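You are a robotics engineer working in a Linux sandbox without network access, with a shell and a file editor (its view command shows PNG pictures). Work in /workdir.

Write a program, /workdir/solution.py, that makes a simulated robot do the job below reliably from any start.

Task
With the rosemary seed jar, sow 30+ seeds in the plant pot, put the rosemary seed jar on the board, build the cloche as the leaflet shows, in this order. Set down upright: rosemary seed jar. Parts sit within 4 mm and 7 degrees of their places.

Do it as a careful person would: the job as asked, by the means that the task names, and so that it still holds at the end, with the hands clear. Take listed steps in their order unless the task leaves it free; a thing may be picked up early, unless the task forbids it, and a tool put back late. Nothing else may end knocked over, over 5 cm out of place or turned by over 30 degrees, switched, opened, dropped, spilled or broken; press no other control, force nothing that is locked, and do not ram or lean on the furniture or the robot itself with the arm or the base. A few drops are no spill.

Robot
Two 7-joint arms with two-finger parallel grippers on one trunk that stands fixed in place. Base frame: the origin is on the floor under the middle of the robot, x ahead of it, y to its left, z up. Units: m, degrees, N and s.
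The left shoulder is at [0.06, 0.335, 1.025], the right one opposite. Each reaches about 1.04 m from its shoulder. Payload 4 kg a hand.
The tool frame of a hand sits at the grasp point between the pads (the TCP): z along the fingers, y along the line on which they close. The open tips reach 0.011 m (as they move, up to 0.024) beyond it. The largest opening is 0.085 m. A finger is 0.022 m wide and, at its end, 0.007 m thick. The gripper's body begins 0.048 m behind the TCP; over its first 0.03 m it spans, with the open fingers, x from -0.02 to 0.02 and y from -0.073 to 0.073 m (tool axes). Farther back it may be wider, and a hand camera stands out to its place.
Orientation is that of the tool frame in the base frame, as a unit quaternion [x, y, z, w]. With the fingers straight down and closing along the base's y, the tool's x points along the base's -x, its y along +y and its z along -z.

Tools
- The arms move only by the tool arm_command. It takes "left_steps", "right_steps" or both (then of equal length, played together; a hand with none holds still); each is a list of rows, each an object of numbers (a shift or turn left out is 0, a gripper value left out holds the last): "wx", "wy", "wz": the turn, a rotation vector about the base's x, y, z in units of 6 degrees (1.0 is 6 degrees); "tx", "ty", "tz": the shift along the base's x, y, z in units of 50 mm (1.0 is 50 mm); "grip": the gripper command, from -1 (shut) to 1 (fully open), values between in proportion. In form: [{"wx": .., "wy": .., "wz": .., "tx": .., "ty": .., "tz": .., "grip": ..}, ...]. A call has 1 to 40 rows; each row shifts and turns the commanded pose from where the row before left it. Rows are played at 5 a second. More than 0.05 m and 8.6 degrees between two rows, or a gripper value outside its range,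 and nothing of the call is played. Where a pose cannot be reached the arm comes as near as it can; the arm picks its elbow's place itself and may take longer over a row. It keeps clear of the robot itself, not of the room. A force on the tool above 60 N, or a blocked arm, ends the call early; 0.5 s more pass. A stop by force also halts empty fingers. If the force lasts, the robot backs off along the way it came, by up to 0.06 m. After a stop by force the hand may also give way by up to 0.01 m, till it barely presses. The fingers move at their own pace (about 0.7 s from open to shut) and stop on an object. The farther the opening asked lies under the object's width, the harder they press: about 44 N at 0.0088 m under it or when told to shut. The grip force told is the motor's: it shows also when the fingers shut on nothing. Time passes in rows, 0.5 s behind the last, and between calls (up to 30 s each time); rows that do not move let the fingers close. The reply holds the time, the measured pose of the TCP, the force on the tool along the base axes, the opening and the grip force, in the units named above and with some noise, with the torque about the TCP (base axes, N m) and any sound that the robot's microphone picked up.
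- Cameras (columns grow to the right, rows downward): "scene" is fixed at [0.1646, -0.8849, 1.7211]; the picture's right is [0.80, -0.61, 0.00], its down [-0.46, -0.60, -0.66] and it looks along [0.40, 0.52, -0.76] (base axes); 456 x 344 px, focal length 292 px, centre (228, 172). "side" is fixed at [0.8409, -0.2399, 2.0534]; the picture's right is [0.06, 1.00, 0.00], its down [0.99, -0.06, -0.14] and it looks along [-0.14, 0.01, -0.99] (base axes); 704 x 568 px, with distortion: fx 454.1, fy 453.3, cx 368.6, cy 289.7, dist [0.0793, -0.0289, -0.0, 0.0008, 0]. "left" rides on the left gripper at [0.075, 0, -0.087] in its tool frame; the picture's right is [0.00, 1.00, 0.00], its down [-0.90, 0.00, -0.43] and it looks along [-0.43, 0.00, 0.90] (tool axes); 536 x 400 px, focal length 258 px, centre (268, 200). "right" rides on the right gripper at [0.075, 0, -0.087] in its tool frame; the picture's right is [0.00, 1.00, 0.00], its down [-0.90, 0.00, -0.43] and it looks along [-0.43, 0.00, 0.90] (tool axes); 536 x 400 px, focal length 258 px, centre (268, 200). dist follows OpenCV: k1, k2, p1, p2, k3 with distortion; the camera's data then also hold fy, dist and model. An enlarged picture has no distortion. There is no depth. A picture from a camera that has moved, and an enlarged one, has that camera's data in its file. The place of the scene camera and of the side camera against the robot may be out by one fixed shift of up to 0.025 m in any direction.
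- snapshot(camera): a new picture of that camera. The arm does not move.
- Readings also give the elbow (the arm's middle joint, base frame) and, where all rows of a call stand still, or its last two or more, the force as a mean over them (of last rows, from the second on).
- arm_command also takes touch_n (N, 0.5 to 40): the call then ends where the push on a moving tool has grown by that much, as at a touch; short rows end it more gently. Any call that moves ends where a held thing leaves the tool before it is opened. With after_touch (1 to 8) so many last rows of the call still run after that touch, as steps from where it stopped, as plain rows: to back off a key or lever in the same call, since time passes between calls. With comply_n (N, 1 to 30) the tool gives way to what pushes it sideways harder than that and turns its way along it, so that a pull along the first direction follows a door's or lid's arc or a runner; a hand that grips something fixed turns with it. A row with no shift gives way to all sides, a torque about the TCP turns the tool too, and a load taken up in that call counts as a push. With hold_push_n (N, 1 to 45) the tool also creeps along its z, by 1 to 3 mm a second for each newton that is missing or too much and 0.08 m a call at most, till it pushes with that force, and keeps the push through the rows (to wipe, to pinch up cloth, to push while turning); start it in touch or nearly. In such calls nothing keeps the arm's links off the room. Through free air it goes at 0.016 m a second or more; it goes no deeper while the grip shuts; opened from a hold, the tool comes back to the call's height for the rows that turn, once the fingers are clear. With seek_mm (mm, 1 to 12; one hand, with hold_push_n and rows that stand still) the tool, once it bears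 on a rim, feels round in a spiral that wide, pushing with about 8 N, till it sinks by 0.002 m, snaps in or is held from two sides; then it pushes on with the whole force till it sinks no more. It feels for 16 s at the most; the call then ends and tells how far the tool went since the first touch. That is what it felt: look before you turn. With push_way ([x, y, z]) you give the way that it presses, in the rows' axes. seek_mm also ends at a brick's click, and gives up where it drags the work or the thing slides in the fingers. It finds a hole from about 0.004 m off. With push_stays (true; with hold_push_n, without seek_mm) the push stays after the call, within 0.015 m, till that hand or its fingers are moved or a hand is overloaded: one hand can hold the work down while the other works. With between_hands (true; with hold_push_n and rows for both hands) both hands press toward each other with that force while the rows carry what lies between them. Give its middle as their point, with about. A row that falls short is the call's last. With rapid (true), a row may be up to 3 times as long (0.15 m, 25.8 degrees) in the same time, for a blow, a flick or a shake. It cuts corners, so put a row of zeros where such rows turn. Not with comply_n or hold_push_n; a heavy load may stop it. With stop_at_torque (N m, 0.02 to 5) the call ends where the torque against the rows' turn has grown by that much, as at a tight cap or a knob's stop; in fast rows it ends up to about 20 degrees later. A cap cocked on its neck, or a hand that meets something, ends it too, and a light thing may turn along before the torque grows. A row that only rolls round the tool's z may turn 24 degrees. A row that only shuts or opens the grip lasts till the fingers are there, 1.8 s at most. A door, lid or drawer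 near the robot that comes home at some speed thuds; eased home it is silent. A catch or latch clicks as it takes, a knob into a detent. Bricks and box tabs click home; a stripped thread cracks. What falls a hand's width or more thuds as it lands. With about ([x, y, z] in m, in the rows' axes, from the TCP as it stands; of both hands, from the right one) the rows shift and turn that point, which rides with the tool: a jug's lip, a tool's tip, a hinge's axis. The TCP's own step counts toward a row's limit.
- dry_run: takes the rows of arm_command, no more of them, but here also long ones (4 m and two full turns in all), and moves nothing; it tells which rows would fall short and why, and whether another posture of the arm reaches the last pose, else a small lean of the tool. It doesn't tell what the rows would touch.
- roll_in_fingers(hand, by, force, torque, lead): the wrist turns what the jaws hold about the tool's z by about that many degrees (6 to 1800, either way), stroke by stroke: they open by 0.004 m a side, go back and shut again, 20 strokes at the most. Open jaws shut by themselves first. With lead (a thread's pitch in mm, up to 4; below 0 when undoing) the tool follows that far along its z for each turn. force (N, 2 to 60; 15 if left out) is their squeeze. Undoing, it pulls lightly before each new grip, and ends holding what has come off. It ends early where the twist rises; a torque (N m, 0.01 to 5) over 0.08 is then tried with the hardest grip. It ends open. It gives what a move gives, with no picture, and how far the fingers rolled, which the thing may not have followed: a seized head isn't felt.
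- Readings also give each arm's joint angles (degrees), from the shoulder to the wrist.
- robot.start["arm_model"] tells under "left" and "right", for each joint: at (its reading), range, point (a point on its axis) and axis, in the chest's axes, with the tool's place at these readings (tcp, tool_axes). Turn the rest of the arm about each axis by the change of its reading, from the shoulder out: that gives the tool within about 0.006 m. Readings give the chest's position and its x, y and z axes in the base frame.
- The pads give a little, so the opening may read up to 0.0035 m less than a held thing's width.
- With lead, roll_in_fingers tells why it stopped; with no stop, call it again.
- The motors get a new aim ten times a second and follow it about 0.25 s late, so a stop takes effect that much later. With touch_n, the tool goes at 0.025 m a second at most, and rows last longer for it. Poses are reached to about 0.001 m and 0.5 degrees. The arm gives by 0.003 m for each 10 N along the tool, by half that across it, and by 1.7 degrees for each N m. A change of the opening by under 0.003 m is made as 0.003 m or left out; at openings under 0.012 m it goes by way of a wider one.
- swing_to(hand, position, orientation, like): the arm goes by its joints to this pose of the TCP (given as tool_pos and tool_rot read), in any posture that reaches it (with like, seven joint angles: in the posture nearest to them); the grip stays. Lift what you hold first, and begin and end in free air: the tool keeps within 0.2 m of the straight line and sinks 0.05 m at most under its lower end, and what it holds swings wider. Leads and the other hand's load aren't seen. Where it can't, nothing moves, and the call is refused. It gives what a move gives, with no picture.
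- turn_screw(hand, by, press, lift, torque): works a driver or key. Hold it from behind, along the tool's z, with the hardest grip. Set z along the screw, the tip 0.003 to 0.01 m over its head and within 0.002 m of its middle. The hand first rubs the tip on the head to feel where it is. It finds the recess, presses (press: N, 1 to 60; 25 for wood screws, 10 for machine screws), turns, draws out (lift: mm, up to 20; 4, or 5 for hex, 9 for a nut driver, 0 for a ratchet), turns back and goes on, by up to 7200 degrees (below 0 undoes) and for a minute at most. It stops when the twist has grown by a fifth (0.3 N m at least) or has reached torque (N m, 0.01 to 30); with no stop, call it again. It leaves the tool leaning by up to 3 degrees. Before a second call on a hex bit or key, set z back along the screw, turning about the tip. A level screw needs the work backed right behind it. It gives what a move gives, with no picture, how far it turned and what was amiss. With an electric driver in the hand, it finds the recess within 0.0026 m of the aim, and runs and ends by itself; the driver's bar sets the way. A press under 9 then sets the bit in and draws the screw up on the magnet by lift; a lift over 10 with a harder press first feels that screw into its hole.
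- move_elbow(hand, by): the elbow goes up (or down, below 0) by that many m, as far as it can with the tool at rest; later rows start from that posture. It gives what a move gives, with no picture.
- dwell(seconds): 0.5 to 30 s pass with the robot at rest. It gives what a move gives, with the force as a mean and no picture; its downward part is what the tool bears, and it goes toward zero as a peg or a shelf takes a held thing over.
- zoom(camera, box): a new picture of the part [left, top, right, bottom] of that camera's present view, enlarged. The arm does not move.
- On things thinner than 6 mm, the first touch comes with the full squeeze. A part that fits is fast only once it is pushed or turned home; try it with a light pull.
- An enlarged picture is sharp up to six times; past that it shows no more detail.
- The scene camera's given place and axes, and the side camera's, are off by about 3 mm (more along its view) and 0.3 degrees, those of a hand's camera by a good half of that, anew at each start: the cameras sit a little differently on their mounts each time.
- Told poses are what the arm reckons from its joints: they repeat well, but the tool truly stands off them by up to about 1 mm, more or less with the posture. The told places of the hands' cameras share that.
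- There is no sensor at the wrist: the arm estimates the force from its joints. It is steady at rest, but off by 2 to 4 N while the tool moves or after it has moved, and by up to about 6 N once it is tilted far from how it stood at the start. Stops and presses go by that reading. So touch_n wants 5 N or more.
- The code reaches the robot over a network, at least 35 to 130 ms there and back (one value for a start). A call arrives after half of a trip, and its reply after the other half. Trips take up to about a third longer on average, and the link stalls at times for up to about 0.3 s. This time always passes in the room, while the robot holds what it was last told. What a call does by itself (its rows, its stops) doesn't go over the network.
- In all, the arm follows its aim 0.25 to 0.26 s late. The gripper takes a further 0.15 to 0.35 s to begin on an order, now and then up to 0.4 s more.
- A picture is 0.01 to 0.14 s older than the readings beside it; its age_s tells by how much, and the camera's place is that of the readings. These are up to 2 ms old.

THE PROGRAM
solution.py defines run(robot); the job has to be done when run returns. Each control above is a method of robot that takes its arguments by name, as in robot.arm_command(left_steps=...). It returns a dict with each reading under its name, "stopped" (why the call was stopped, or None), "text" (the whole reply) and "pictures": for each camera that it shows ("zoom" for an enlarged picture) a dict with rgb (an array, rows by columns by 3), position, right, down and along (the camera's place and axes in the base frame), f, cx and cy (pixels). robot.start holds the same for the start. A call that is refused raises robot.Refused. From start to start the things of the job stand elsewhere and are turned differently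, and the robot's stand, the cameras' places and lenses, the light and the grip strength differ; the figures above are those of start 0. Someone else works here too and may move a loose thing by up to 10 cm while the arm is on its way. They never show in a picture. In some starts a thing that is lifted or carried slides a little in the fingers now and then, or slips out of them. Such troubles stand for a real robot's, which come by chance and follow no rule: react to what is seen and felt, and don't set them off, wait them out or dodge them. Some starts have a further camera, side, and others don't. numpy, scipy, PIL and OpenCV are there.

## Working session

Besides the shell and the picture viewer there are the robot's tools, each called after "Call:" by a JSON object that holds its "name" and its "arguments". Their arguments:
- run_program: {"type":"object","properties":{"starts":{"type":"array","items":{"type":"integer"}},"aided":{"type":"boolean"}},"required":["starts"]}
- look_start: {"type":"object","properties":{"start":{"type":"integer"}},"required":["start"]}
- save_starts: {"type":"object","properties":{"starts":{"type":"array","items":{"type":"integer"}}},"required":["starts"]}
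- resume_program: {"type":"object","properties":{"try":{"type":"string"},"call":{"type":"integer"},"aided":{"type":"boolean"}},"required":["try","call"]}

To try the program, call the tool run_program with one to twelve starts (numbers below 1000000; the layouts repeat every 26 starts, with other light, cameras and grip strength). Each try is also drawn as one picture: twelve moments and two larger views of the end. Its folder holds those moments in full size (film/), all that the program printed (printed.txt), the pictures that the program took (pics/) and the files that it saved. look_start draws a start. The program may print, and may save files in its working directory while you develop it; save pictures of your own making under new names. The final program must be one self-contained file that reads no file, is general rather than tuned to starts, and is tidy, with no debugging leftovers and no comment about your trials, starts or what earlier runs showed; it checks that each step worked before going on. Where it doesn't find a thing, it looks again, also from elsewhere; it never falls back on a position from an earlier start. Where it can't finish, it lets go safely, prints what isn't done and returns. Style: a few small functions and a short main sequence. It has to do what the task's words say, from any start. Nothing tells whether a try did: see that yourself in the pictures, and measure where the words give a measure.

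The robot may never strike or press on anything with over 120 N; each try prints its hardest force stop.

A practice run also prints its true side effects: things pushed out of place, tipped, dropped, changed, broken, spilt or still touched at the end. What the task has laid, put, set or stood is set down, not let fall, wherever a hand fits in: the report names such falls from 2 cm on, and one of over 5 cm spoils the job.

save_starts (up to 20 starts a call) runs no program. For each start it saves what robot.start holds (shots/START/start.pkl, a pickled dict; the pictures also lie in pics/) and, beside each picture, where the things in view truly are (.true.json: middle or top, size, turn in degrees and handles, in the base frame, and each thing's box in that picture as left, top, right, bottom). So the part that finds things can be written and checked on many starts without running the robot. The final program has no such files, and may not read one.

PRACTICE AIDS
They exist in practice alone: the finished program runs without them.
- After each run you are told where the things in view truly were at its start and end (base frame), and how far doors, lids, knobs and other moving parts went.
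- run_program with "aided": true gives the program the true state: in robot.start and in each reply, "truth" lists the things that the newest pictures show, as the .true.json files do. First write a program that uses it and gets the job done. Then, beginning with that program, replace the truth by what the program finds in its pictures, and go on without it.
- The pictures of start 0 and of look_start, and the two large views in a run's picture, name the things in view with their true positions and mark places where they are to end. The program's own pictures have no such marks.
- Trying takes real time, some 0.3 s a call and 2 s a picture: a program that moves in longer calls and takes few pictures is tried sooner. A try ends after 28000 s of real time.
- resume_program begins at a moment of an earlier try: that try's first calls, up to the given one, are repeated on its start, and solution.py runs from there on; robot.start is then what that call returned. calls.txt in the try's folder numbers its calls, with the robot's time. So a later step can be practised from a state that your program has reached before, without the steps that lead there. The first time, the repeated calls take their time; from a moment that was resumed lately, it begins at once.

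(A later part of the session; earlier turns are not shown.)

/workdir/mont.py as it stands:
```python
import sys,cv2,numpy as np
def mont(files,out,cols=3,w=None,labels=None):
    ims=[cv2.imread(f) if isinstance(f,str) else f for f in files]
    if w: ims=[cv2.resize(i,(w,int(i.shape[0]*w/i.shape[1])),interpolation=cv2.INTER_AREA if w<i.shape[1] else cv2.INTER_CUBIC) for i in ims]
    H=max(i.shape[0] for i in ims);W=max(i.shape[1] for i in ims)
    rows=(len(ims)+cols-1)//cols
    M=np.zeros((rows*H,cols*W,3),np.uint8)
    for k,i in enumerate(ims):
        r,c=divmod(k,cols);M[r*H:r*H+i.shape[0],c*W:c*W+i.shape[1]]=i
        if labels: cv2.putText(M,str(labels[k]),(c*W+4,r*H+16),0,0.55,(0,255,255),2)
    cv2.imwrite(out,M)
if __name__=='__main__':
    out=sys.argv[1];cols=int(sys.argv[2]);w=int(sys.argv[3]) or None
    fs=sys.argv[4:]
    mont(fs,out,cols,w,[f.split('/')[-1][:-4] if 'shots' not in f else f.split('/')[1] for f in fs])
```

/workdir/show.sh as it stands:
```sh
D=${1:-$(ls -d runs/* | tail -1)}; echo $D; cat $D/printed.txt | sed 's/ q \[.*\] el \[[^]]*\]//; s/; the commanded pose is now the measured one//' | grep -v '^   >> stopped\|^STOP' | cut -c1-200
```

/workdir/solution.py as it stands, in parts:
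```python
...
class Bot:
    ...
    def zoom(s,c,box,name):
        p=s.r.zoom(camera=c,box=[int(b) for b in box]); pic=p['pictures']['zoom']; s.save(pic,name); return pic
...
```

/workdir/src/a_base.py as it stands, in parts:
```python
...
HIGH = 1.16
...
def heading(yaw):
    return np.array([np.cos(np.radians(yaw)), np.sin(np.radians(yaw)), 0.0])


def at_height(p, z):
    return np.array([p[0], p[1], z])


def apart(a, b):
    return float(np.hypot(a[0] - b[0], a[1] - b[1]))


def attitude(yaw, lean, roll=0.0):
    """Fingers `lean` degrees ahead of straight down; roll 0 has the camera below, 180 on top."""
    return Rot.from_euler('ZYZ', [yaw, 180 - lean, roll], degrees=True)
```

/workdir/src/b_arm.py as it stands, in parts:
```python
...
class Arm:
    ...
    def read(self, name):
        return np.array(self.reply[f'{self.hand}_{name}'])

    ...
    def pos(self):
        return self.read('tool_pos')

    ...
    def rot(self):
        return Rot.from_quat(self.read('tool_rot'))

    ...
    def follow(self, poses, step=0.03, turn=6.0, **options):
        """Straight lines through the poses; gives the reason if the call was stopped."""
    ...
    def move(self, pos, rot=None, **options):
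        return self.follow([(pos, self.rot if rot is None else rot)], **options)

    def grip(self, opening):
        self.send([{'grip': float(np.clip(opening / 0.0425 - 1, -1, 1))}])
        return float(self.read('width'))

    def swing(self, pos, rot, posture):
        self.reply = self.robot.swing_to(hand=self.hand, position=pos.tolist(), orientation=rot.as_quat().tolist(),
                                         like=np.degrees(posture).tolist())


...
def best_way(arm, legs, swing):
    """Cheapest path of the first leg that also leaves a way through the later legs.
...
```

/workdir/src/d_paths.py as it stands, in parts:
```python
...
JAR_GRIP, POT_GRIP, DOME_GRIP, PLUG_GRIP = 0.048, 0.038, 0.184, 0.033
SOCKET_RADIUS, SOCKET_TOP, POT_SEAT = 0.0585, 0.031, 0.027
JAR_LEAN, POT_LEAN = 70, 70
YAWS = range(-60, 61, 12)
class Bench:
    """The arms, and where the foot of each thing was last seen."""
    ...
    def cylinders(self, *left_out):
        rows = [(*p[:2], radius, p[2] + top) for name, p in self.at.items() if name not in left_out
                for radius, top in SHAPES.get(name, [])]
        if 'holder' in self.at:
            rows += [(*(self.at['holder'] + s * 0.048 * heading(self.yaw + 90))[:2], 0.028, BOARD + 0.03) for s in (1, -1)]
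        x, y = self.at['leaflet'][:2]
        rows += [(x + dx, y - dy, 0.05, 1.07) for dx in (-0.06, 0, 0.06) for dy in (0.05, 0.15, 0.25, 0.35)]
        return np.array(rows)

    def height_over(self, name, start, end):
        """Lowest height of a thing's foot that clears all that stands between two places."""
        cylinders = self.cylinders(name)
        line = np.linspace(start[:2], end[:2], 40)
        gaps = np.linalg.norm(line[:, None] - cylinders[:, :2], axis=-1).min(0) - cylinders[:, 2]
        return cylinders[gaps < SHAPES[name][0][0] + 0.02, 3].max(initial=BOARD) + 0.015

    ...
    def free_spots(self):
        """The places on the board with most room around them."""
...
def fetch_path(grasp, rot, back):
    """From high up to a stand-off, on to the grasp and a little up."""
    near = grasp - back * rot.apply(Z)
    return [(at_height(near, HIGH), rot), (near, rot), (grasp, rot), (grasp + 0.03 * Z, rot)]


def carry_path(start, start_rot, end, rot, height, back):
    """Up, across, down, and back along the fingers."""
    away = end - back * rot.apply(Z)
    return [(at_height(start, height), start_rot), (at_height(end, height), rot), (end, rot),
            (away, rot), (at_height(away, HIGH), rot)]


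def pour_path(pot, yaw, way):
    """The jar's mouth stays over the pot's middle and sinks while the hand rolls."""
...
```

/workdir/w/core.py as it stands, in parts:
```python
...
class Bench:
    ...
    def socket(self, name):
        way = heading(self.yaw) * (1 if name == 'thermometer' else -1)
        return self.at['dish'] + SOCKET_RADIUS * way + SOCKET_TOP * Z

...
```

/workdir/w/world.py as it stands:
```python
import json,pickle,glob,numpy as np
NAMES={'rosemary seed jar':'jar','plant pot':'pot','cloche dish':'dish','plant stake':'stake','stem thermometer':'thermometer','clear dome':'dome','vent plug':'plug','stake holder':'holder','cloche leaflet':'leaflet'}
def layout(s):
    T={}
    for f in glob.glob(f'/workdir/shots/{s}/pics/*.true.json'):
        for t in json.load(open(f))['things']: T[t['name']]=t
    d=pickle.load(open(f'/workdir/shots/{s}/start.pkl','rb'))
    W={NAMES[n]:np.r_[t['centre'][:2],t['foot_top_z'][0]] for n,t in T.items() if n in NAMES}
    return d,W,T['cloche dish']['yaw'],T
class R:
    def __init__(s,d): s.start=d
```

```bash
cd /workdir/w; python - <<'E'
from core import *
from world import *
import sys; sys.path.insert(0,'..')
from mont import mont
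ims=[];lab=[]
for s in (0,1,2,3,6,7,13,17):
    d,W,yaw,T=layout(s)
    for h in('left','right'):
        im=d['pictures'][h]['rgb'][220:340,:,::-1]
        im=np.hstack([im[:,90:200],im[:,336:446]])
        im=(255*(im/255.)**0.6).astype(np.uint8)
        im=cv2.resize(im,None,fx=2,fy=2,interpolation=cv2.INTER_CUBIC).copy()
        im[::40,:]=(0,255,255); im[:,::40]=(0,255,255)
        ims.append(im);lab.append(f'{s}{h}')
mont(ims,'m.png',4,None,lab)
E
```

```text
(no output)
```

View /workdir/w/m.png

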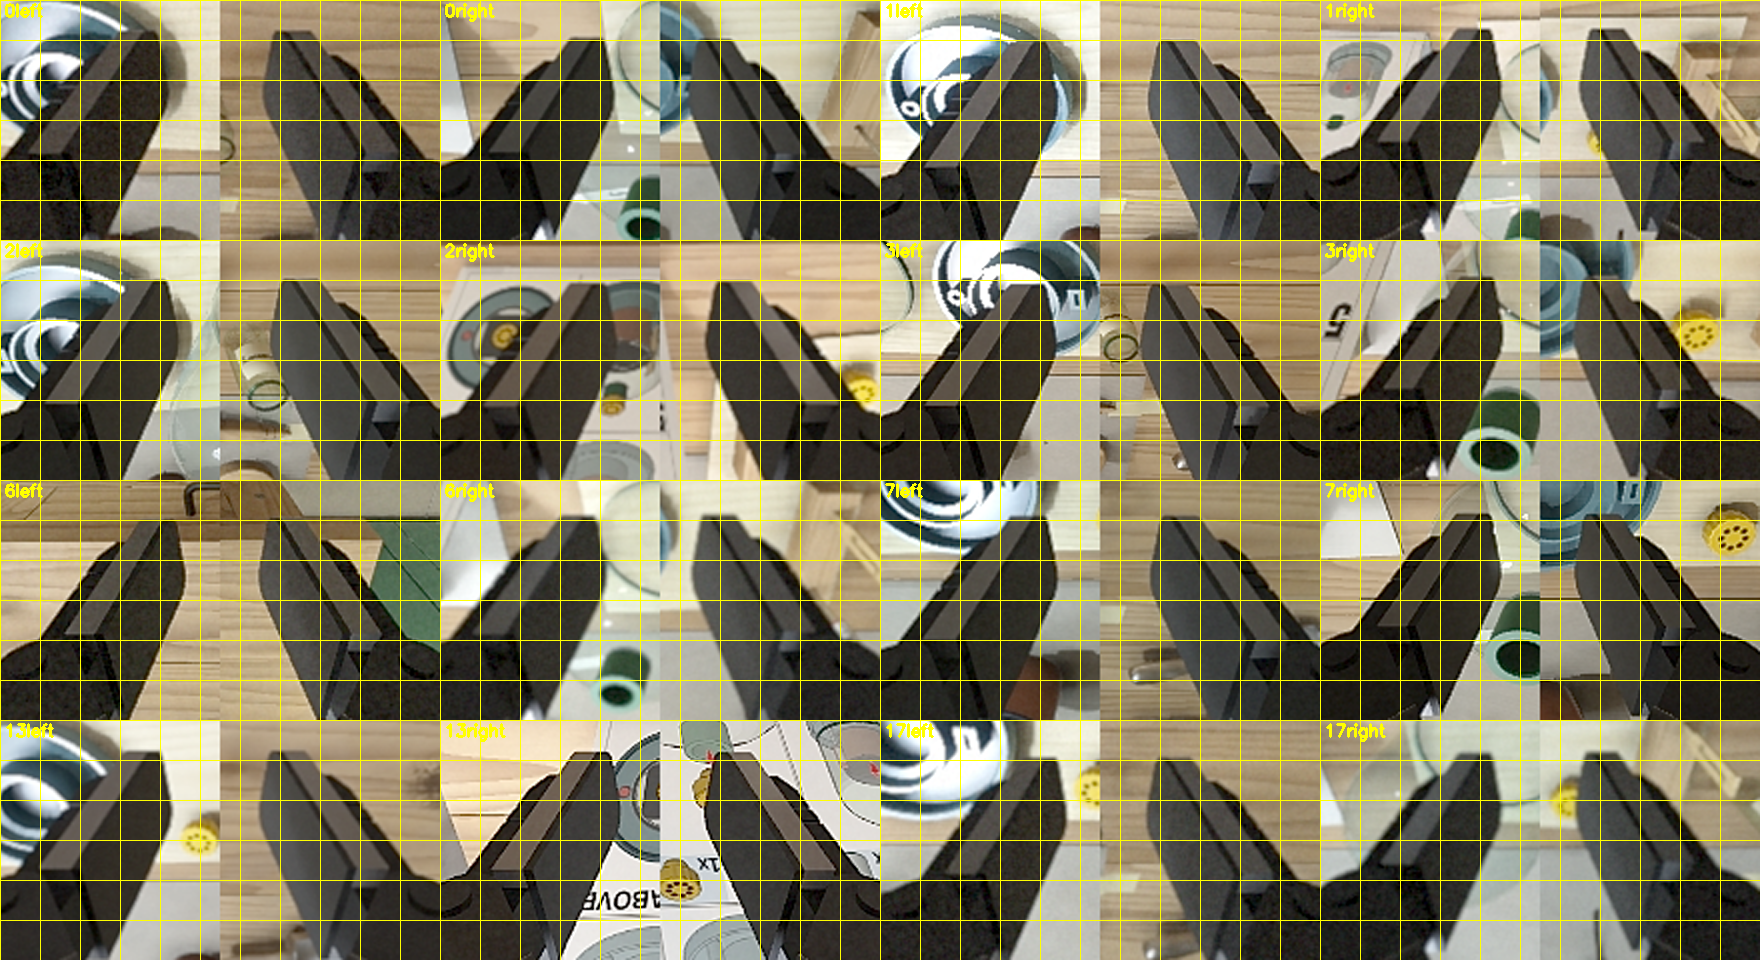

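```bash
cd /workdir && python - <<'E'
s=open('src/d_paths.py').read()
s=s.replace("""        return np.array(rows)
""","""        rows += [(0, 0, 0.05, 2.0)] + [(0.06, y, 0.12, 0.89) for y in (-0.35, -0.12, 0.12, 0.35)]
        return np.array(rows)
""")
open('src/d_paths.py','w').write(s)
E
cat > src/x_aided.py <<'E'


import pickle, time
NAMES={'rosemary seed jar':'jar','plant pot':'pot','cloche dish':'dish','plant stake':'stake','stem thermometer':'thermometer','clear dome':'dome','vent plug':'plug','stake holder':'holder','cloche leaflet':'leaflet'}
COUNT=[0]
def proj(c,P):
    d=np.asarray(P)-c['position']; z=d@c['along']
    return np.stack([c['cx']+c['f']*(d@c['right'])/z,c['cy']+c['f']*(d@c['down'])/z],-1)
def keep(arm,pic,tag,truth):
    COUNT[0]+=1; n=f'{COUNT[0]:03d}_{tag}'
    cv2.imwrite(n+'.png',pic['rgb'][:,:,::-1]); pickle.dump(dict(pic,truth=truth,hand=arm.hand,tcp=arm.pos,quat=arm.rot.as_quat(),width=arm.read('width')),open(n+'.pkl','wb'))
def peek(b,arm,tag,P=None,size=0.1,update=(),show=()):
    r=b.robot.snapshot(camera=arm.hand); c=r['pictures'][arm.hand]
    T={NAMES[t['name']]:t for t in r['truth'] if t['name'] in NAMES}
    keep(arm,c,tag,T)
    for n in T:
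        p=np.r_[T[n]['centre'][:2],T[n]['foot_top_z'][0]]
        if n=='leaflet': p=p+[0,0.215,0]
        if update=='all' or n in update:
            if n in b.at and apart(p,b.at[n])>0.003: print('   changed',n,b.at[n].round(3),'->',p)
            b.at[n]=p
            if n=='dish': b.yaw=T[n]['yaw']
        if n in show: print('   T',tag,n,T[n]['centre'],'yaw',T[n]['yaw'],'tilt',T[n]['tilt'],T[n]['foot_top_z'])
    if P is not None:
        u=proj(c,P); s=min(200,max(34,size/2*c['f']/((np.array(P)-c['position'])@c['along'])))
        u=np.clip(u,[s*1.34,s],[536-s*1.34,400-s])
        z=b.robot.zoom(camera=arm.hand,box=[int(x) for x in(u[0]-s*1.34,u[1]-s,u[0]+s*1.34,u[1]+s)])['pictures']['zoom']; keep(arm,z,tag+'z',T)
    return T
def say(arm,tag):
    r=arm.reply;h=arm.hand; print(tag,h,'t',r['t'],r[h+'_tool_pos'],'F',r[h+'_wrist_force'],'w',r[h+'_width'],r[h+'_finger_force'],'q',r[h+'_joint angles'],'el',r[h+'_elbow'],r['stopped'])
    for l in r['text'].split('\n'):
        if not l.startswith(('t:','left_','right_','chest','left joints','right joints','truth')): print('   >>',l[:300])
def desc(r):
    e=r.as_euler('ZYZ',degrees=True); return f'yaw {e[0]:.0f} lean {180-e[1]:.0f} roll {e[2]:.0f}'
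def rise(arm):
    if arm.pos[2]<HIGH-0.02: arm.move(at_height(arm.pos,HIGH))
def park(b,arm):
    p=np.array([0.30,0.58*arm.side,1.22])
    if np.linalg.norm(arm.pos-p)>0.02:
        rise(arm); c,q,path=best_way(arm,[([[(p,attitude(y*arm.side,20,r))] for y in(0,40) for r in(0,180)],b.cylinders())],True); arm.swing(*path[0],q); say(arm,'park')
def begin(b,legs,arms=None):
    t=time.process_time(); arms=arms or b.arms
    ways=[best_way(a,legs,True) for a in arms]; k=int(np.argmin([w[0] for w in ways])); arm=arms[k]; c,q,path=ways[k]
    print('PLAN',[round(w[0],1) for w in ways],arm.hand,desc(path[0][1]),np.degrees(q).round(),'cpu %.1f'%(time.process_time()-t))
    park(b,b.arms[arm.side>0]); rise(arm); arm.swing(*path[0],q); say(arm,'swung')
    return arm,path
def onward(arm,legs):
    c,q,path=best_way(arm,legs,False); print('PLAN on',round(c,1),desc(path[-1][1])); return path
def survey(b):
    b.at['leaflet']=np.array([0.62,-0.33,0.8])
    arm,_=begin(b,[([[(np.array([0.58,0.0,1.2]),attitude(y,45,180))] for y in(-20,0,20)],b.cylinders())])
    peek(b,arm,'survey',update='all',show=NAMES.values())
    for x,y in itertools.product((0.62,0.87),(-0.25,0.05,0.35)): peek(b,arm,'tile',np.array([x,y,0.83]),0.34)
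def approach(b,arm,name,path,size,up):
    old=b.at[name].copy(); arm.follow(path[1:2]); say(arm,'near')
    peek(b,arm,name+'_near',b.at[name]+up*Z,size,update=[name]); shift=b.at[name]-old
    if np.linalg.norm(shift)>0.01: return None
    arm.move((path[1][0]+2*path[2][0])/3+shift,path[2][1],step=0.015); peek(b,arm,name+'_close',b.at[name]+up*Z,size,update=[name]); shift=b.at[name]-old
    if np.linalg.norm(shift)>0.01: arm.move(*path[1]); return None
    arm.move(path[2][0]+shift,path[2][1],step=0.008); say(arm,'at'); return path[2][0]+shift
def fetch(b,name,legs,opening,closed,size,up):
    for k in range(3):
        arm,path=begin(b,legs()); arm.grip(opening); g=approach(b,arm,name,path,size,up)
        if g is not None: break
    arm.grip(closed); say(arm,'grip'); peek(b,arm,name+'_grip',show=[name])
    return arm,g
def jar_legs(b,start=None):
    g=b.at['jar']+JAR_GRIP*Z; pot=b.at['pot']; top=max(1.02,b.height_over('jar',g,pot)+JAR_GRIP+0.02)
    fetches=[fetch_path(g,attitude(y,JAR_LEAN,180),0.09)[:3]+[(at_height(g,top),attitude(y,JAR_LEAN,180))] for y in YAWS]
    pours=[[(at_height(p[0][0],top),p[0][1])]+p+p[-2::-1] for p in [pour_path(pot,y,w) for y in YAWS for w in(1,-1)]]
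    sets=[carry_path(s,attitude(y,JAR_LEAN,180),s,attitude(y,JAR_LEAN,180),1.0,0.06)[1:] for y in YAWS[2:-2] for s in b.free_spots()+JAR_GRIP*Z]
    return [(fetches,b.cylinders('jar')),(pours,b.cylinders('jar','pot')),(sets,b.cylinders('jar'))],top
def sow(b):
    arm,g=fetch(b,'jar',lambda:jar_legs(b)[0],0.085,0.034,0.12,0.05)
    legs,top=jar_legs(b); arm.move(g+0.02*Z,step=0.01); peek(b,arm,'jar_up',show=['jar']); arm.move(at_height(g,top))
    path=onward(arm,legs[1:]); old=b.at['pot'].copy(); arm.follow(path[:1]); say(arm,'over'); peek(b,arm,'over',update=['pot'],show=['jar'])
    path=[(p+b.at['pot']-old,r) for p,r in path]
    arm.follow(path[1:9]); say(arm,'roll'); peek(b,arm,'pour1'); arm.follow(path[9:12],turn=3); say(arm,'poured'); b.robot.dwell(seconds=1); peek(b,arm,'pour2',show=['jar'])
    arm.follow(path[12:],turn=8); say(arm,'back'); peek(b,arm,'pourback',show=['jar'])
    path=onward(arm,legs[2:]); arm.follow(path[:1]); peek(b,arm,'jar_over'); arm.move(path[1][0]+0.008*Z); arm.move(path[1][0]-0.004*Z,step=0.002,touch_n=6); say(arm,'down'); print(path[1][0]); peek(b,arm,'jar_down',show=['jar'])
    arm.grip(0.085); arm.follow(path[2:3],step=0.015); peek(b,arm,'jar_set',path[1][0],0.12,update=['jar'],show=['jar']); rise(arm)
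def pot_legs(b):
    pot=b.at['pot']; seat=b.at['dish']+POT_SEAT*Z; top=b.height_over('pot',pot,seat)+POT_GRIP
    grasp=lambda p,y:p+POT_GRIP*Z-0.004*heading(y)
    fetches=[fetch_path(grasp(pot,y),attitude(y,POT_LEAN,180),0.09)[:3]+[(at_height(grasp(pot,y),top),attitude(y,POT_LEAN,180))] for y in YAWS]
    sets=[carry_path(pot,None,grasp(seat,y),attitude(y,POT_LEAN,180),top,0.07)[1:] for y in YAWS]
    return [(fetches,b.cylinders('pot')),(sets,b.cylinders('pot'))],top
def pot(b):
    arm,g=fetch(b,'pot',lambda:pot_legs(b)[0],0.085,0.0765,0.16,0.06)
    legs,top=pot_legs(b); arm.move(at_height(g,top),step=0.008); say(arm,'lift'); peek(b,arm,'pot_up',show=['pot'])
    path=onward(arm,legs[1:]); arm.follow(path[:1],step=0.015,turn=3); say(arm,'over'); T=peek(b,arm,'pot_over',show=['pot'])
    end=path[1][0]+at_height(b.at['dish']-T['pot']['centre'],0)
    arm.move(end+0.008*Z,step=0.006); arm.move(end-0.006*Z,step=0.0015,touch_n=5); say(arm,'down'); print(end); peek(b,arm,'pot_down',show=['pot','dish'])
    arm.grip(0.085); arm.follow(path[2:3],step=0.012); peek(b,arm,'pot_set',b.at['dish']+0.06*Z,0.22,update=['pot','dish'],show=['pot','dish']); rise(arm)
E
cat > build.sh <<'E'
cd /workdir; cat src/a_base.py src/b_arm.py src/d_paths.py src/x_aided.py > solution.py; cat >> solution.py
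E
sh build.sh <<'E'
def run(robot):
    b=Bench(robot); survey(b); sow(b); pot(b)
    peek(b,b.arms[0],'end',show=NAMES.values())
E
```

```text
(no output)
```

Call:
{"name": "run_program", "arguments": {"starts": [1,21], "aided": true}}

```text
start 1: the program ran to its end; ended at 106 s after 73 calls; force stops 0; side effects: none; picture: runs/012_start1/film.png
truly, at the start (base frame, m): rosemary seed jar middle [0.695, 0.283, 0.843], turned -87.0 degrees; plant pot middle [0.911, 0.024, 0.846], turned 121.0 degrees; board top [0.668, -0.042, 0.808], turned -89.0 degrees; cloche dish middle [0.668, -0.042, 0.826], turned -89.0 degrees; plant stake middle [0.621, 0.19, 0.869], turned -89.0 degrees; stem thermometer middle [0.714, 0.196, 0.869], turned -89.0 degrees; clear dome middle [0.67, -0.237, 0.901], turned -89.0 degrees; vent plug middle [0.717, 0.108, 0.82], turned -89.0 degrees; stake holder middle [0.666, 0.193, 0.823], turned -89.0 degrees
truly, at the end (base frame, m): rosemary seed jar middle [0.604, 0.091, 0.851], turned -7.0 degrees; plant pot middle [0.668, -0.041, 0.878], turned 122.0 degrees; board top [0.668, -0.042, 0.808], turned -89.0 degrees; cloche dish middle [0.668, -0.042, 0.826], turned -89.0 degrees; plant stake middle [0.621, 0.19, 0.869], turned -89.0 degrees; stem thermometer middle [0.714, 0.196, 0.869], turned -89.0 degrees; clear dome middle [0.67, -0.237, 0.901], turned -89.0 degrees; vent plug middle [0.717, 0.108, 0.82], turned -89.0 degrees; cloche board middle [0.668, -0.042, 0.804], turned -89.0 degrees; stake holder middle [0.666, 0.193, 0.823], turned -89.0 degrees
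truly, parts that move: seed drawer slides from 0 (shut) to 300 (open) mm: 0 at the start, 0 to 0 on the way, 0 at the end; label drawer slides from 0 (shut) to 300 (open) mm: 0 at the start, 0 to 0 on the way, 0 at the end
 [0.808, 0.894]
   changed jar [0.695 0.283 0.8  ] -> [0.604 0.091 0.808]
   T jar_set jar [0.604, 0.091, 0.851] yaw -7.0 tilt 0 [0.808, 0.894]
PLAN [np.float64(9.0), np.float64(9.1)] left yaw 0 lean 70 roll 180 [ 17.  42. -32.  67. -83. -46.  90.] cpu 0.7
swung left t 80.3 [0.8227, 0.0242, 1.1596] F [3.2, 1.1, 0.9] w 0.0851 0.1 q [17.7, 42.0, -31.0, 67.2, -84.1, -45.4, 90.0] el [0.3281, 0.2511, 1.3398] None
near left t 83.7 [0.8228, 0.0236, 0.8727] F [2.9, 0.9, -0.1] w 0.0851 0.0 q [20.8, 64.3, -22.8, 80.0, -46.5, -52.6, 44.2] el [0.416, 0.201, 1.209] None
at left t 87.2 [0.9062, 0.0238, 0.8406] F [2.8, 0.3, 0.8] w 0.0851 0.0 q [20.0, 73.9, -20.8, 59.6, -48.8, -41.6, 52.7] el [0.4411, 0.1979, 1.1429] None
grip left t 88.7 [0.906, 0.0238, 0.8418] F [1.9, 0.2, 1.6] w 0.076 4.8 q [20.0, 73.8, -20.8, 59.8, -48.7, -41.7, 52.6] el [0.441, 0.1979, 1.144] None
   T pot_grip pot [0.912, 0.024, 0.846] yaw 121.0 tilt 0 [0.803, 0.888]
lift left t 91.1 [0.9078, 0.0235, 0.8973] F [3.1, 0.2, -3.2] w 0.076 3.0 q [19.9, 68.4, -20.8, 60.6, -55.0, -39.7, 58.6] el [0.4288, 0.2031, 1.182] None
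   T pot_up pot [0.913, 0.023, 0.901] yaw 121.0 tilt 0 [0.858, 0.944]
PLAN on 1.7 yaw 0 lean 70 roll 180
over left t 95.3 [0.6645, -0.0425, 0.898] F [3.8, -0.2, -1.9] w 0.076 3.6 q [33.1, 57.1, -27.0, 97.6, -56.1, -70.5, 37.8] el [0.3579, 0.1428, 1.256] None
   T pot_over pot [0.67, -0.043, 0.901] yaw 122.0 tilt 0 [0.858, 0.944]
down left t 99.0 [0.6628, -0.0408, 0.8712] F [1.7, -1.5, 2.9] w 0.076 3.5 q [33.9, 60.1, -25.7, 97.8, -54.0, -71.8, 34.4] el [0.3651, 0.133, 1.2372] None
[ 0.662 -0.041  0.873]
   T pot_down pot [0.668, -0.041, 0.878] yaw 122.0 tilt 0 [0.835, 0.92]
   T pot_down dish [0.668, -0.042, 0.826] yaw -89.0 tilt 0 [0.808, 0.845]
   changed pot [0.911 0.024 0.803] -> [ 0.668 -0.041  0.835]
   T pot_set pot [0.668, -0.041, 0.878] yaw 122.0 tilt 0 [0.835, 0.92]
   T pot_set dish [0.668, -0.042, 0.826] yaw -89.0 tilt 0 [0.808, 0.845]
   T end jar [0.604, 0.091, 0.851] yaw -7.0 tilt 0 [0.808, 0.894]
   T end pot [0.668, -0.041, 0.878] yaw 122.0 tilt 0 [0.835, 0.92]
   T end dish [0.668, -0.042, 0.826] yaw -89.0 tilt 0 [0.808, 0.845]
   T end stake [0.621, 0.19, 0.869] yaw -89.0 tilt 2 [0.812, 0.927]
   T end thermometer [0.714, 0.196, 0.869] yaw -89.0 tilt 4 [0.811, 0.927]
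   T end dome [0.67, -0.237, 0.901] yaw -89.0 tilt 0 [0.808, 0.994]
   T end plug [0.717, 0.108, 0.82] yaw -89.0 tilt 0 [0.808, 0.833]
   T end holder [0.666, 0.193, 0.823] yaw -89.0 tilt 0 [0.808, 0.838]

start 21: the program ran to its end; ended at 115 s after 75 calls; force stops 0; side effects: none; picture: runs/012_start21/film.png
truly, at the start (base frame, m): rosemary seed jar middle [0.651, 0.405, 0.843], turned -90.0 degrees; plant pot middle [0.882, -0.076, 0.846], turned -137.0 degrees; board top [0.617, 0.039, 0.808], turned 87.0 degrees; cloche dish middle [0.617, 0.039, 0.826], turned 87.0 degrees; plant stake middle [0.65, -0.2, 0.869], turned 87.0 degrees; stem thermometer middle [0.563, -0.196, 0.869], turned 87.0 degrees; clear dome middle [0.626, 0.234, 0.901], turned 87.0 degrees; vent plug middle [0.56, -0.108, 0.82], turned 87.0 degrees; stake holder middle [0.606, -0.195, 0.823], turned 87.0 degrees; cloche board middle [0.617, 0.039, 0.804], turned 87.0 degrees; wooden dibber middle [0.785, 0.351, 0.813], turned 82.0 degrees
truly, at the end (base frame, m): rosemary seed jar middle [0.628, -0.112, 0.851], turned -66.0 degrees; plant pot middle [0.617, 0.039, 0.878], turned -126.0 degrees; board top [0.617, 0.039, 0.808], turned 87.0 degrees; cloche dish middle [0.617, 0.039, 0.826], turned 87.0 degrees; plant stake middle [0.65, -0.2, 0.869], turned 87.0 degrees; stem thermometer middle [0.563, -0.196, 0.869], turned 87.0 degrees; clear dome middle [0.626, 0.234, 0.901], turned 87.0 degrees; vent plug middle [0.56, -0.108, 0.82], turned 87.0 degrees; cloche board middle [0.617, 0.039, 0.804], turned 87.0 degrees; stake holder middle [0.606, -0.195, 0.823], turned 87.0 degrees
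truly, parts that move: seed drawer slides from 0 (shut) to 300 (open) mm: 0 at the start, 0 to 0 on the way, 0 at the end; kitchen scale tare button slides from 0 (shut) to 2 (open) mm: -0 at the start, -0 to -0 on the way, -0 at the end; label drawer slides from 0 (shut) to 300 (open) mm: 0 at the start, 0 to 0 on the way, 0 at the end; mister nozzle turns from 0 (shut) to 90 (open) degrees: 90 at the start, 90 to 90 on the way, 90 at the end; mister trigger turns from 0 (shut) to 20 (open) degrees: -0 at the start, -0 to -0 on the way, -0 at the end; cloth drawer slides from 0 (shut) to 300 (open) mm: 0 at the start, 0 to 0 on the way, 0 at the end
, 38.5, -8.0, 68.6, -96.9, -49.3, 84.6] el [0.284, -0.195, 1.3549] None
near right t 94.4 [0.7956, -0.0576, 0.8717] F [-0.1, -0.6, -2.5] w 0.0852 0.0 q [35.8, 61.4, -0.9, 81.2, -67.1, -50.1, 36.9] el [0.363, -0.118, 1.2261] None
at right t 97.5 [0.8779, -0.075, 0.8411] F [0.3, 2.2, -3.1] w 0.0852 0.0 q [30.7, 70.1, 0.4, 64.5, -69.3, -42.6, 44.9] el [0.4028, -0.1329, 1.1681] None
grip right t 98.6 [0.8774, -0.0748, 0.8419] F [0.1, 2.4, -3.7] w 0.078 3.8 q [30.7, 70.0, 0.4, 64.6, -69.3, -42.7, 44.9] el [0.4028, -0.1329, 1.1681] None
   T pot_grip pot [0.882, -0.076, 0.846] yaw -137.0 tilt 0 [0.803, 0.888]
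lift right t 100.8 [0.8794, -0.0749, 0.8978] F [0.4, 0.2, -5.4] w 0.0772 2.1 q [30.3, 64.6, -0.4, 65.3, -73.8, -41.5, 51.8] el [0.391, -0.143, 1.205] None
   T pot_up pot [0.885, -0.075, 0.901] yaw -137.0 tilt 0 [0.859, 0.944]
PLAN on 1.7 yaw 0 lean 70 roll 180
over right t 105.4 [0.6131, 0.0394, 0.8978] F [-1.1, 1.5, -4.9] w 0.0772 2.5 q [50.4, 51.0, -6.1, 105.3, -63.6, -61.5, 24.9] el [0.2722, -0.0821, 1.2898] None
   T pot_over pot [0.618, 0.04, 0.901] yaw -125.0 tilt 0 [0.858, 0.944]
down right t 109.0 [0.6116, 0.0385, 0.8727] F [0.2, -0.3, -4.3] w 0.0772 2.0 q [50.0, 54.2, -6.8, 105.2, -61.9, -63.3, 22.3] el [0.283, -0.0719, 1.271] stopped in row 9 (right hand): the force on the tool changed by as much as was asked; the commanded pose now lies on the row's line, as far along as the tool got
   >> stopped in row 9 (right hand): the force on the tool changed by as much as was asked; the commanded pose now lies on the row's line, as far along as the tool got
[0.612 0.038 0.873]
   T pot_down pot [0.617, 0.039, 0.878] yaw -125.0 tilt 0 [0.836, 0.921]
   T pot_down dish [0.617, 0.039, 0.826] yaw 87.0 tilt 0 [0.808, 0.845]
   changed pot [ 0.882 -0.076  0.803] -> [0.617 0.039 0.835]
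   T pot_set pot [0.617, 0.039, 0.878] yaw -126.0 tilt 0 [0.835, 0.92]
   T pot_set dish [0.617, 0.039, 0.826] yaw 87.0 tilt 0 [0.808, 0.845]
   T end jar [0.628, -0.112, 0.851] yaw -66.0 tilt 0 [0.808, 0.894]
   T end pot [0.617, 0.039, 0.878] yaw -126.0 tilt 0 [0.835, 0.92]
   T end dish [0.617, 0.039, 0.826] yaw 87.0 tilt 0 [0.808, 0.845]
   T end stake [0.65, -0.2, 0.869] yaw 87.0 tilt 2 [0.812, 0.927]
   T end thermometer [0.563, -0.196, 0.869] yaw 87.0 tilt 4 [0.811, 0.927]
   T end dome [0.626, 0.234, 0.901] yaw 87.0 tilt 0 [0.808, 0.994]
   T end plug [0.56, -0.108, 0.82] yaw 87.0 tilt 0 [0.808, 0.833]
   T end holder [0.606, -0.195, 0.823] yaw 87.0 tilt 0 [0.808, 0.838]
```

```bash
cd /workdir; sh show.sh runs/012_start21 | head -50; python mont.py w/m.png 5 380 $(ls runs/012_start21/0*.png | grep -v 'tile.png')
```

```text
runs/012_start21
PLAN [np.float64(0.1), np.float64(0.1)] left yaw -20 lean 45 roll 180 [ 83.  18.  62.  82. -14.  44.  -3.] cpu 0.1
park right t 6.5 [0.2998, -0.5802, 1.2198] F [1.4, 1.3, -3.5] w 0.0852 0.0 None
swung left t 15.9 [0.5802, 0.0, 1.2] F [1.7, -1.2, -0.3] w 0.0852 0.0 None
   T survey jar [0.651, 0.405, 0.843] yaw -90.0 tilt 0 [0.8, 0.886]
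   T survey pot [0.882, -0.076, 0.846] yaw -137.0 tilt 0 [0.803, 0.888]
   T survey dish [0.617, 0.039, 0.826] yaw 87.0 tilt 0 [0.808, 0.845]
   T survey stake [0.65, -0.2, 0.869] yaw 87.0 tilt 2 [0.812, 0.927]
   T survey thermometer [0.563, -0.196, 0.869] yaw 87.0 tilt 4 [0.811, 0.927]
   T survey dome [0.626, 0.234, 0.901] yaw 87.0 tilt 0 [0.808, 0.994]
   T survey plug [0.56, -0.108, 0.82] yaw 87.0 tilt 0 [0.808, 0.833]
   T survey holder [0.606, -0.195, 0.823] yaw 87.0 tilt 0 [0.808, 0.838]
PLAN [np.float64(8.5), np.float64(32.2)] left yaw -60 lean 70 roll 180 [-68.  49. -53.  65. -33.  79.  94.] cpu 4.6
swung left t 28.7 [0.6089, 0.4784, 1.1599] F [-0.1, -2.8, -0.2] w 0.0852 0.1 None
near left t 31.9 [0.609, 0.4782, 0.8783] F [0.0, -1.9, 0.2] w 0.0852 0.0 None
at left t 34.9 [0.651, 0.404, 0.8482] F [1.2, -1.1, 1.8] w 0.0852 0.0 None
grip left t 36.4 [0.651, 0.4041, 0.848] F [1.0, -1.2, 2.1] w 0.0396 17.7 None
   T jar_grip jar [0.65, 0.405, 0.843] yaw -90.0 tilt 0 [0.8, 0.886]
   T jar_up jar [0.65, 0.406, 0.863] yaw -90.0 tilt 0 [0.82, 0.906]
PLAN on 7.5 yaw 0 lean 70 roll 180
over left t 44.9 [0.8811, -0.0756, 1.0392] F [1.0, -0.4, -0.9] w 0.0396 17.6 None
   T over jar [0.879, -0.077, 1.034] yaw -30.0 tilt 0 [0.991, 1.077]
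roll left t 50.1 [0.8974, -0.1088, 0.9718] F [0.3, -0.8, -0.3] w 0.0396 16.6 None
poured left t 54.3 [0.8929, -0.0871, 0.9733] F [1.6, -2.4, -1.2] w 0.0396 17.9 None
   T pour2 jar [0.892, -0.091, 0.979] yaw 35.0 tilt 154 [0.93, 1.027]
back left t 62.5 [0.8816, -0.0772, 0.9804] F [-0.1, -1.1, -0.3] w 0.0396 17.7 None
   T pourback jar [0.88, -0.078, 0.976] yaw -30.0 tilt 0 [0.932, 1.019]
PLAN on 3.4 yaw -36 lean 70 roll 180
down left t 68.8 [0.6295, -0.1116, 0.8559] F [1.4, -2.2, 5.9] w 0.0396 17.3 None
[ 0.6291222  -0.11184115  0.856     ]
   T jar_down jar [0.627, -0.112, 0.851] yaw -66.0 tilt 0 [0.808, 0.894]
   changed jar [0.651 0.405 0.8  ] -> [ 0.628 -0.112  0.808]
   T jar_set jar [0.628, -0.112, 0.851] yaw -66.0 tilt 0 [0.808, 0.894]
PLAN [np.float64(4.2), np.float64(4.1)] right yaw -12 lean 70 roll 180 [ 32.  38.  -8.  68. -97. -49.  85.] cpu 0.7
park left t 83.4 [0.2995, 0.5801, 1.2206] F [1.0, 0.2, -1.2] w 0.0852 0.1 None
swung right t 91.1 [0.7953, -0.0569, 1.1599] F [1.6, -1.2, -2.1] w 0.0852 0.0 None
near right t 94.4 [0.7956, -0.0576, 0.8717] F [-0.1, -0.6, -2.5] w 0.0852 0.0 None
at right t 97.5 [0.8779, -0.075, 0.8411] F [0.3, 2.2, -3.1] w 0.0852 0.0 None
grip right t 98.6 [0.8774, -0.0748, 0.8419] F [0.1, 2.4, -3.7] w 0.078 3.8 None
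   T pot_grip pot [0.882, -0.076, 0.846] yaw -137.0 tilt 0 [0.803, 0.888]
lift right t 100.8 [0.8794, -0.0749, 0.8978] F [0.4, 0.2, -5.4] w 0.0772 2.1 None
   T pot_up pot [0.885, -0.075, 0.901] yaw -137.0 tilt 0 [0.859, 0.944]
PLAN on 1.7 yaw 0 lean 70 roll 180
over right t 105.4 [0.6131, 0.0394, 0.8978] F [-1.1, 1.5, -4.9] w 0.0772 2.5 None
   T pot_over pot [0.618, 0.04, 0.901] yaw -125.0 tilt 0 [0.858, 0.944]
down right t 109.0 [0.6116, 0.0385, 0.8727] F [0.2, -0.3, -4.3] w 0.0772 2.0 stopped in row 9 (right hand): the force on the tool changed by as much as was asked; the commanded pose now lies on the ro
[0.612 0.038 0.873]
   T pot_down pot [0.617, 0.039, 0.878] yaw -125.0 tilt 0 [0.836, 0.921]
   T pot_down dish [0.617, 0.039, 0.826] yaw 87.0 tilt 0 [0.808, 0.845]
   changed pot [ 0.882 -0.076  0.803] -> [0.617 0.039 0.835]
```

View /workdir/w/m.png

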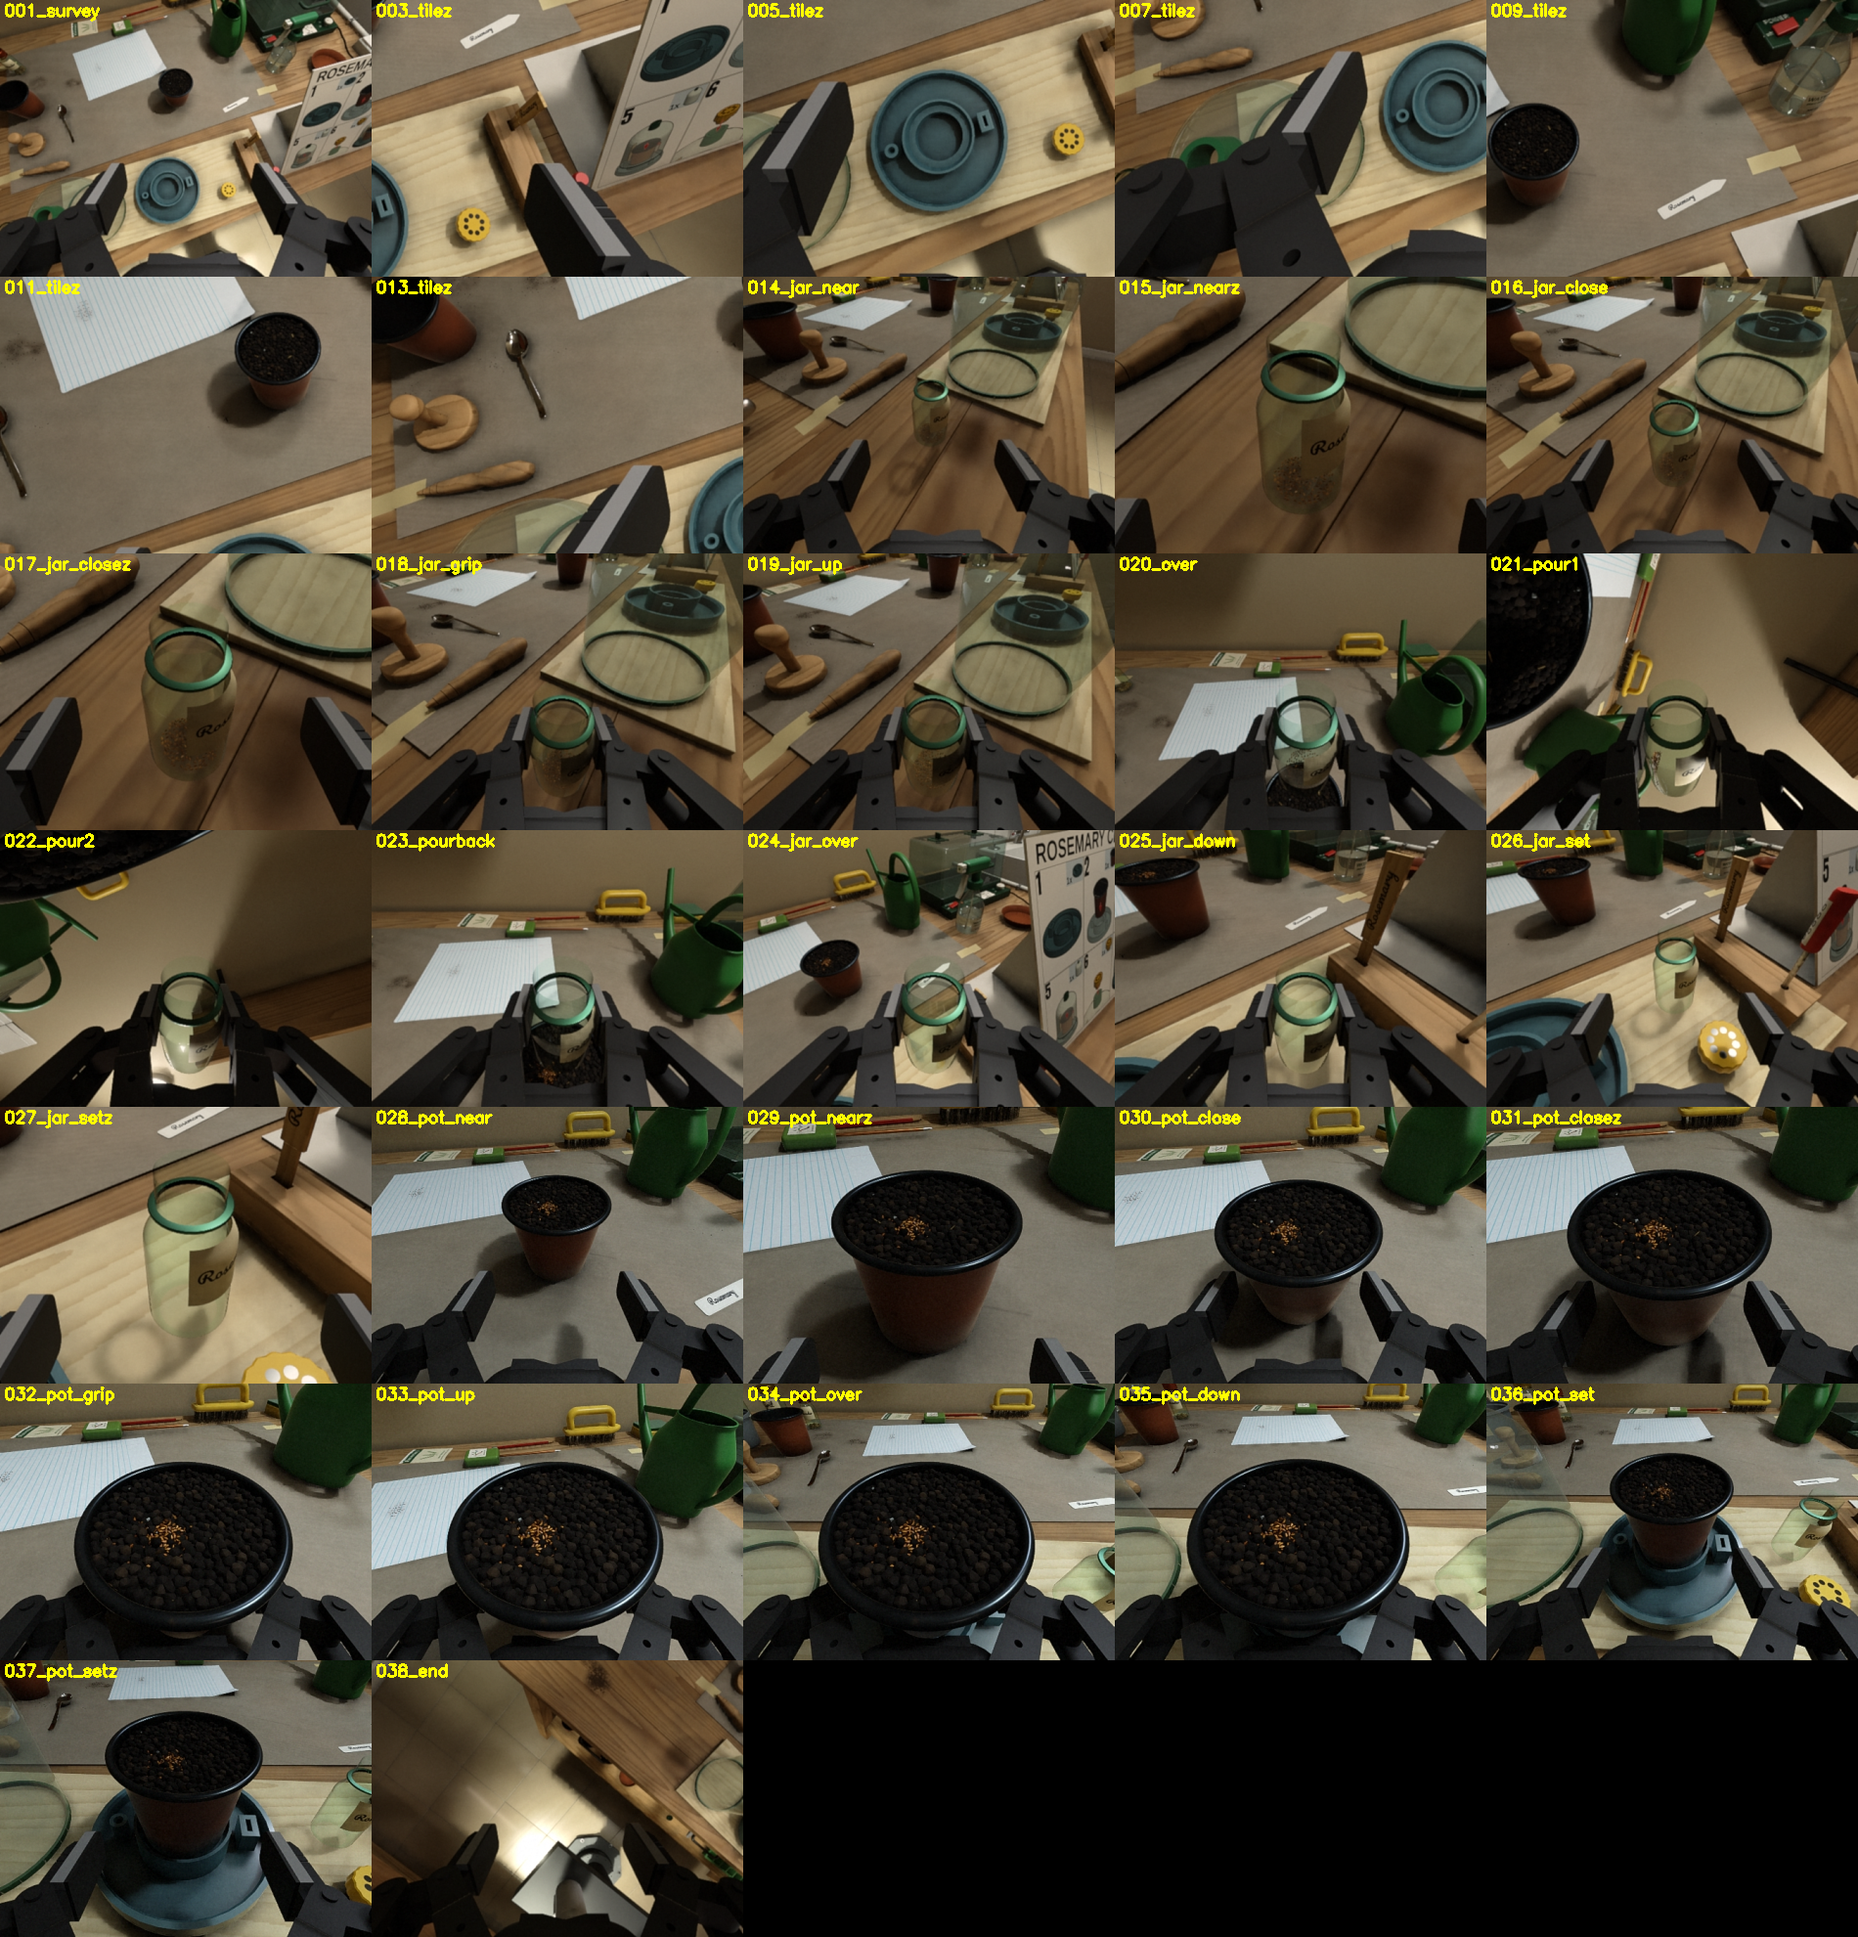

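```bash
cd /workdir && cat >> src/x_aided.py <<'E'
def rod_legs(b,name,foot):
    yaw=(b.yaw+180)%180-90; sock=b.socket(name); fetches=[];sets=[]
    for lean in (35,):
        rot=attitude(yaw,lean); off=0.115*Z-rot.apply([0.002,0,0.0115])
        g=foot+off; end=sock-0.015*Z+off
        fetches.append(fetch_path(g,rot,0.06)[:3]+carry_path(g,rot,end,rot,0.935+off[2],0.05))
    return [(fetches,b.cylinders(name))],off
def rod(b,name):
    foot=at_height(b.at['holder']+heading(b.yaw+90)*(0.047 if name=='thermometer' else -0.047),0.812)
    legs,off=rod_legs(b,name,foot); arm,path=begin(b,legs); arm.grip(0.03)
    arm.follow(path[1:2]); peek(b,arm,name+'_near',foot+0.07*Z,0.12,show=[name])
    arm.move(*path[2],step=0.01); peek(b,arm,name+'_at',foot+0.03*Z,0.05); arm.grip(0.0); say(arm,'grip'); peek(b,arm,name+'_grip',foot+0.03*Z,0.05,show=[name,'holder'])
    arm.move(path[2][0]+0.04*Z,step=0.008); say(arm,'lift'); peek(b,arm,name+'_up',foot+0.035*Z,0.05,show=[name,'holder'])
    sock=b.socket(name); arm.follow(path[3:5]); arm.move(sock+0.012*Z+off); say(arm,'over'); T=peek(b,arm,name+'_over',sock+0.005*Z,0.05,show=[name])
    arm.move(sock+0.002*Z+off,step=0.004); say(arm,'over'); T=peek(b,arm,name+'_over2',sock,0.04,show=[name]); print(sock)
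    arm.move(sock-0.015*Z+off,step=0.002,touch_n=6); say(arm,'in');  T=peek(b,arm,name+'_in',sock,0.04,show=[name])
    return arm,path
E
sh build.sh <<'E'
def run(robot):
    b=Bench(robot); survey(b); pot(b)
    arm,path=rod(b,'stake')
E
```

```text
(no output)
```

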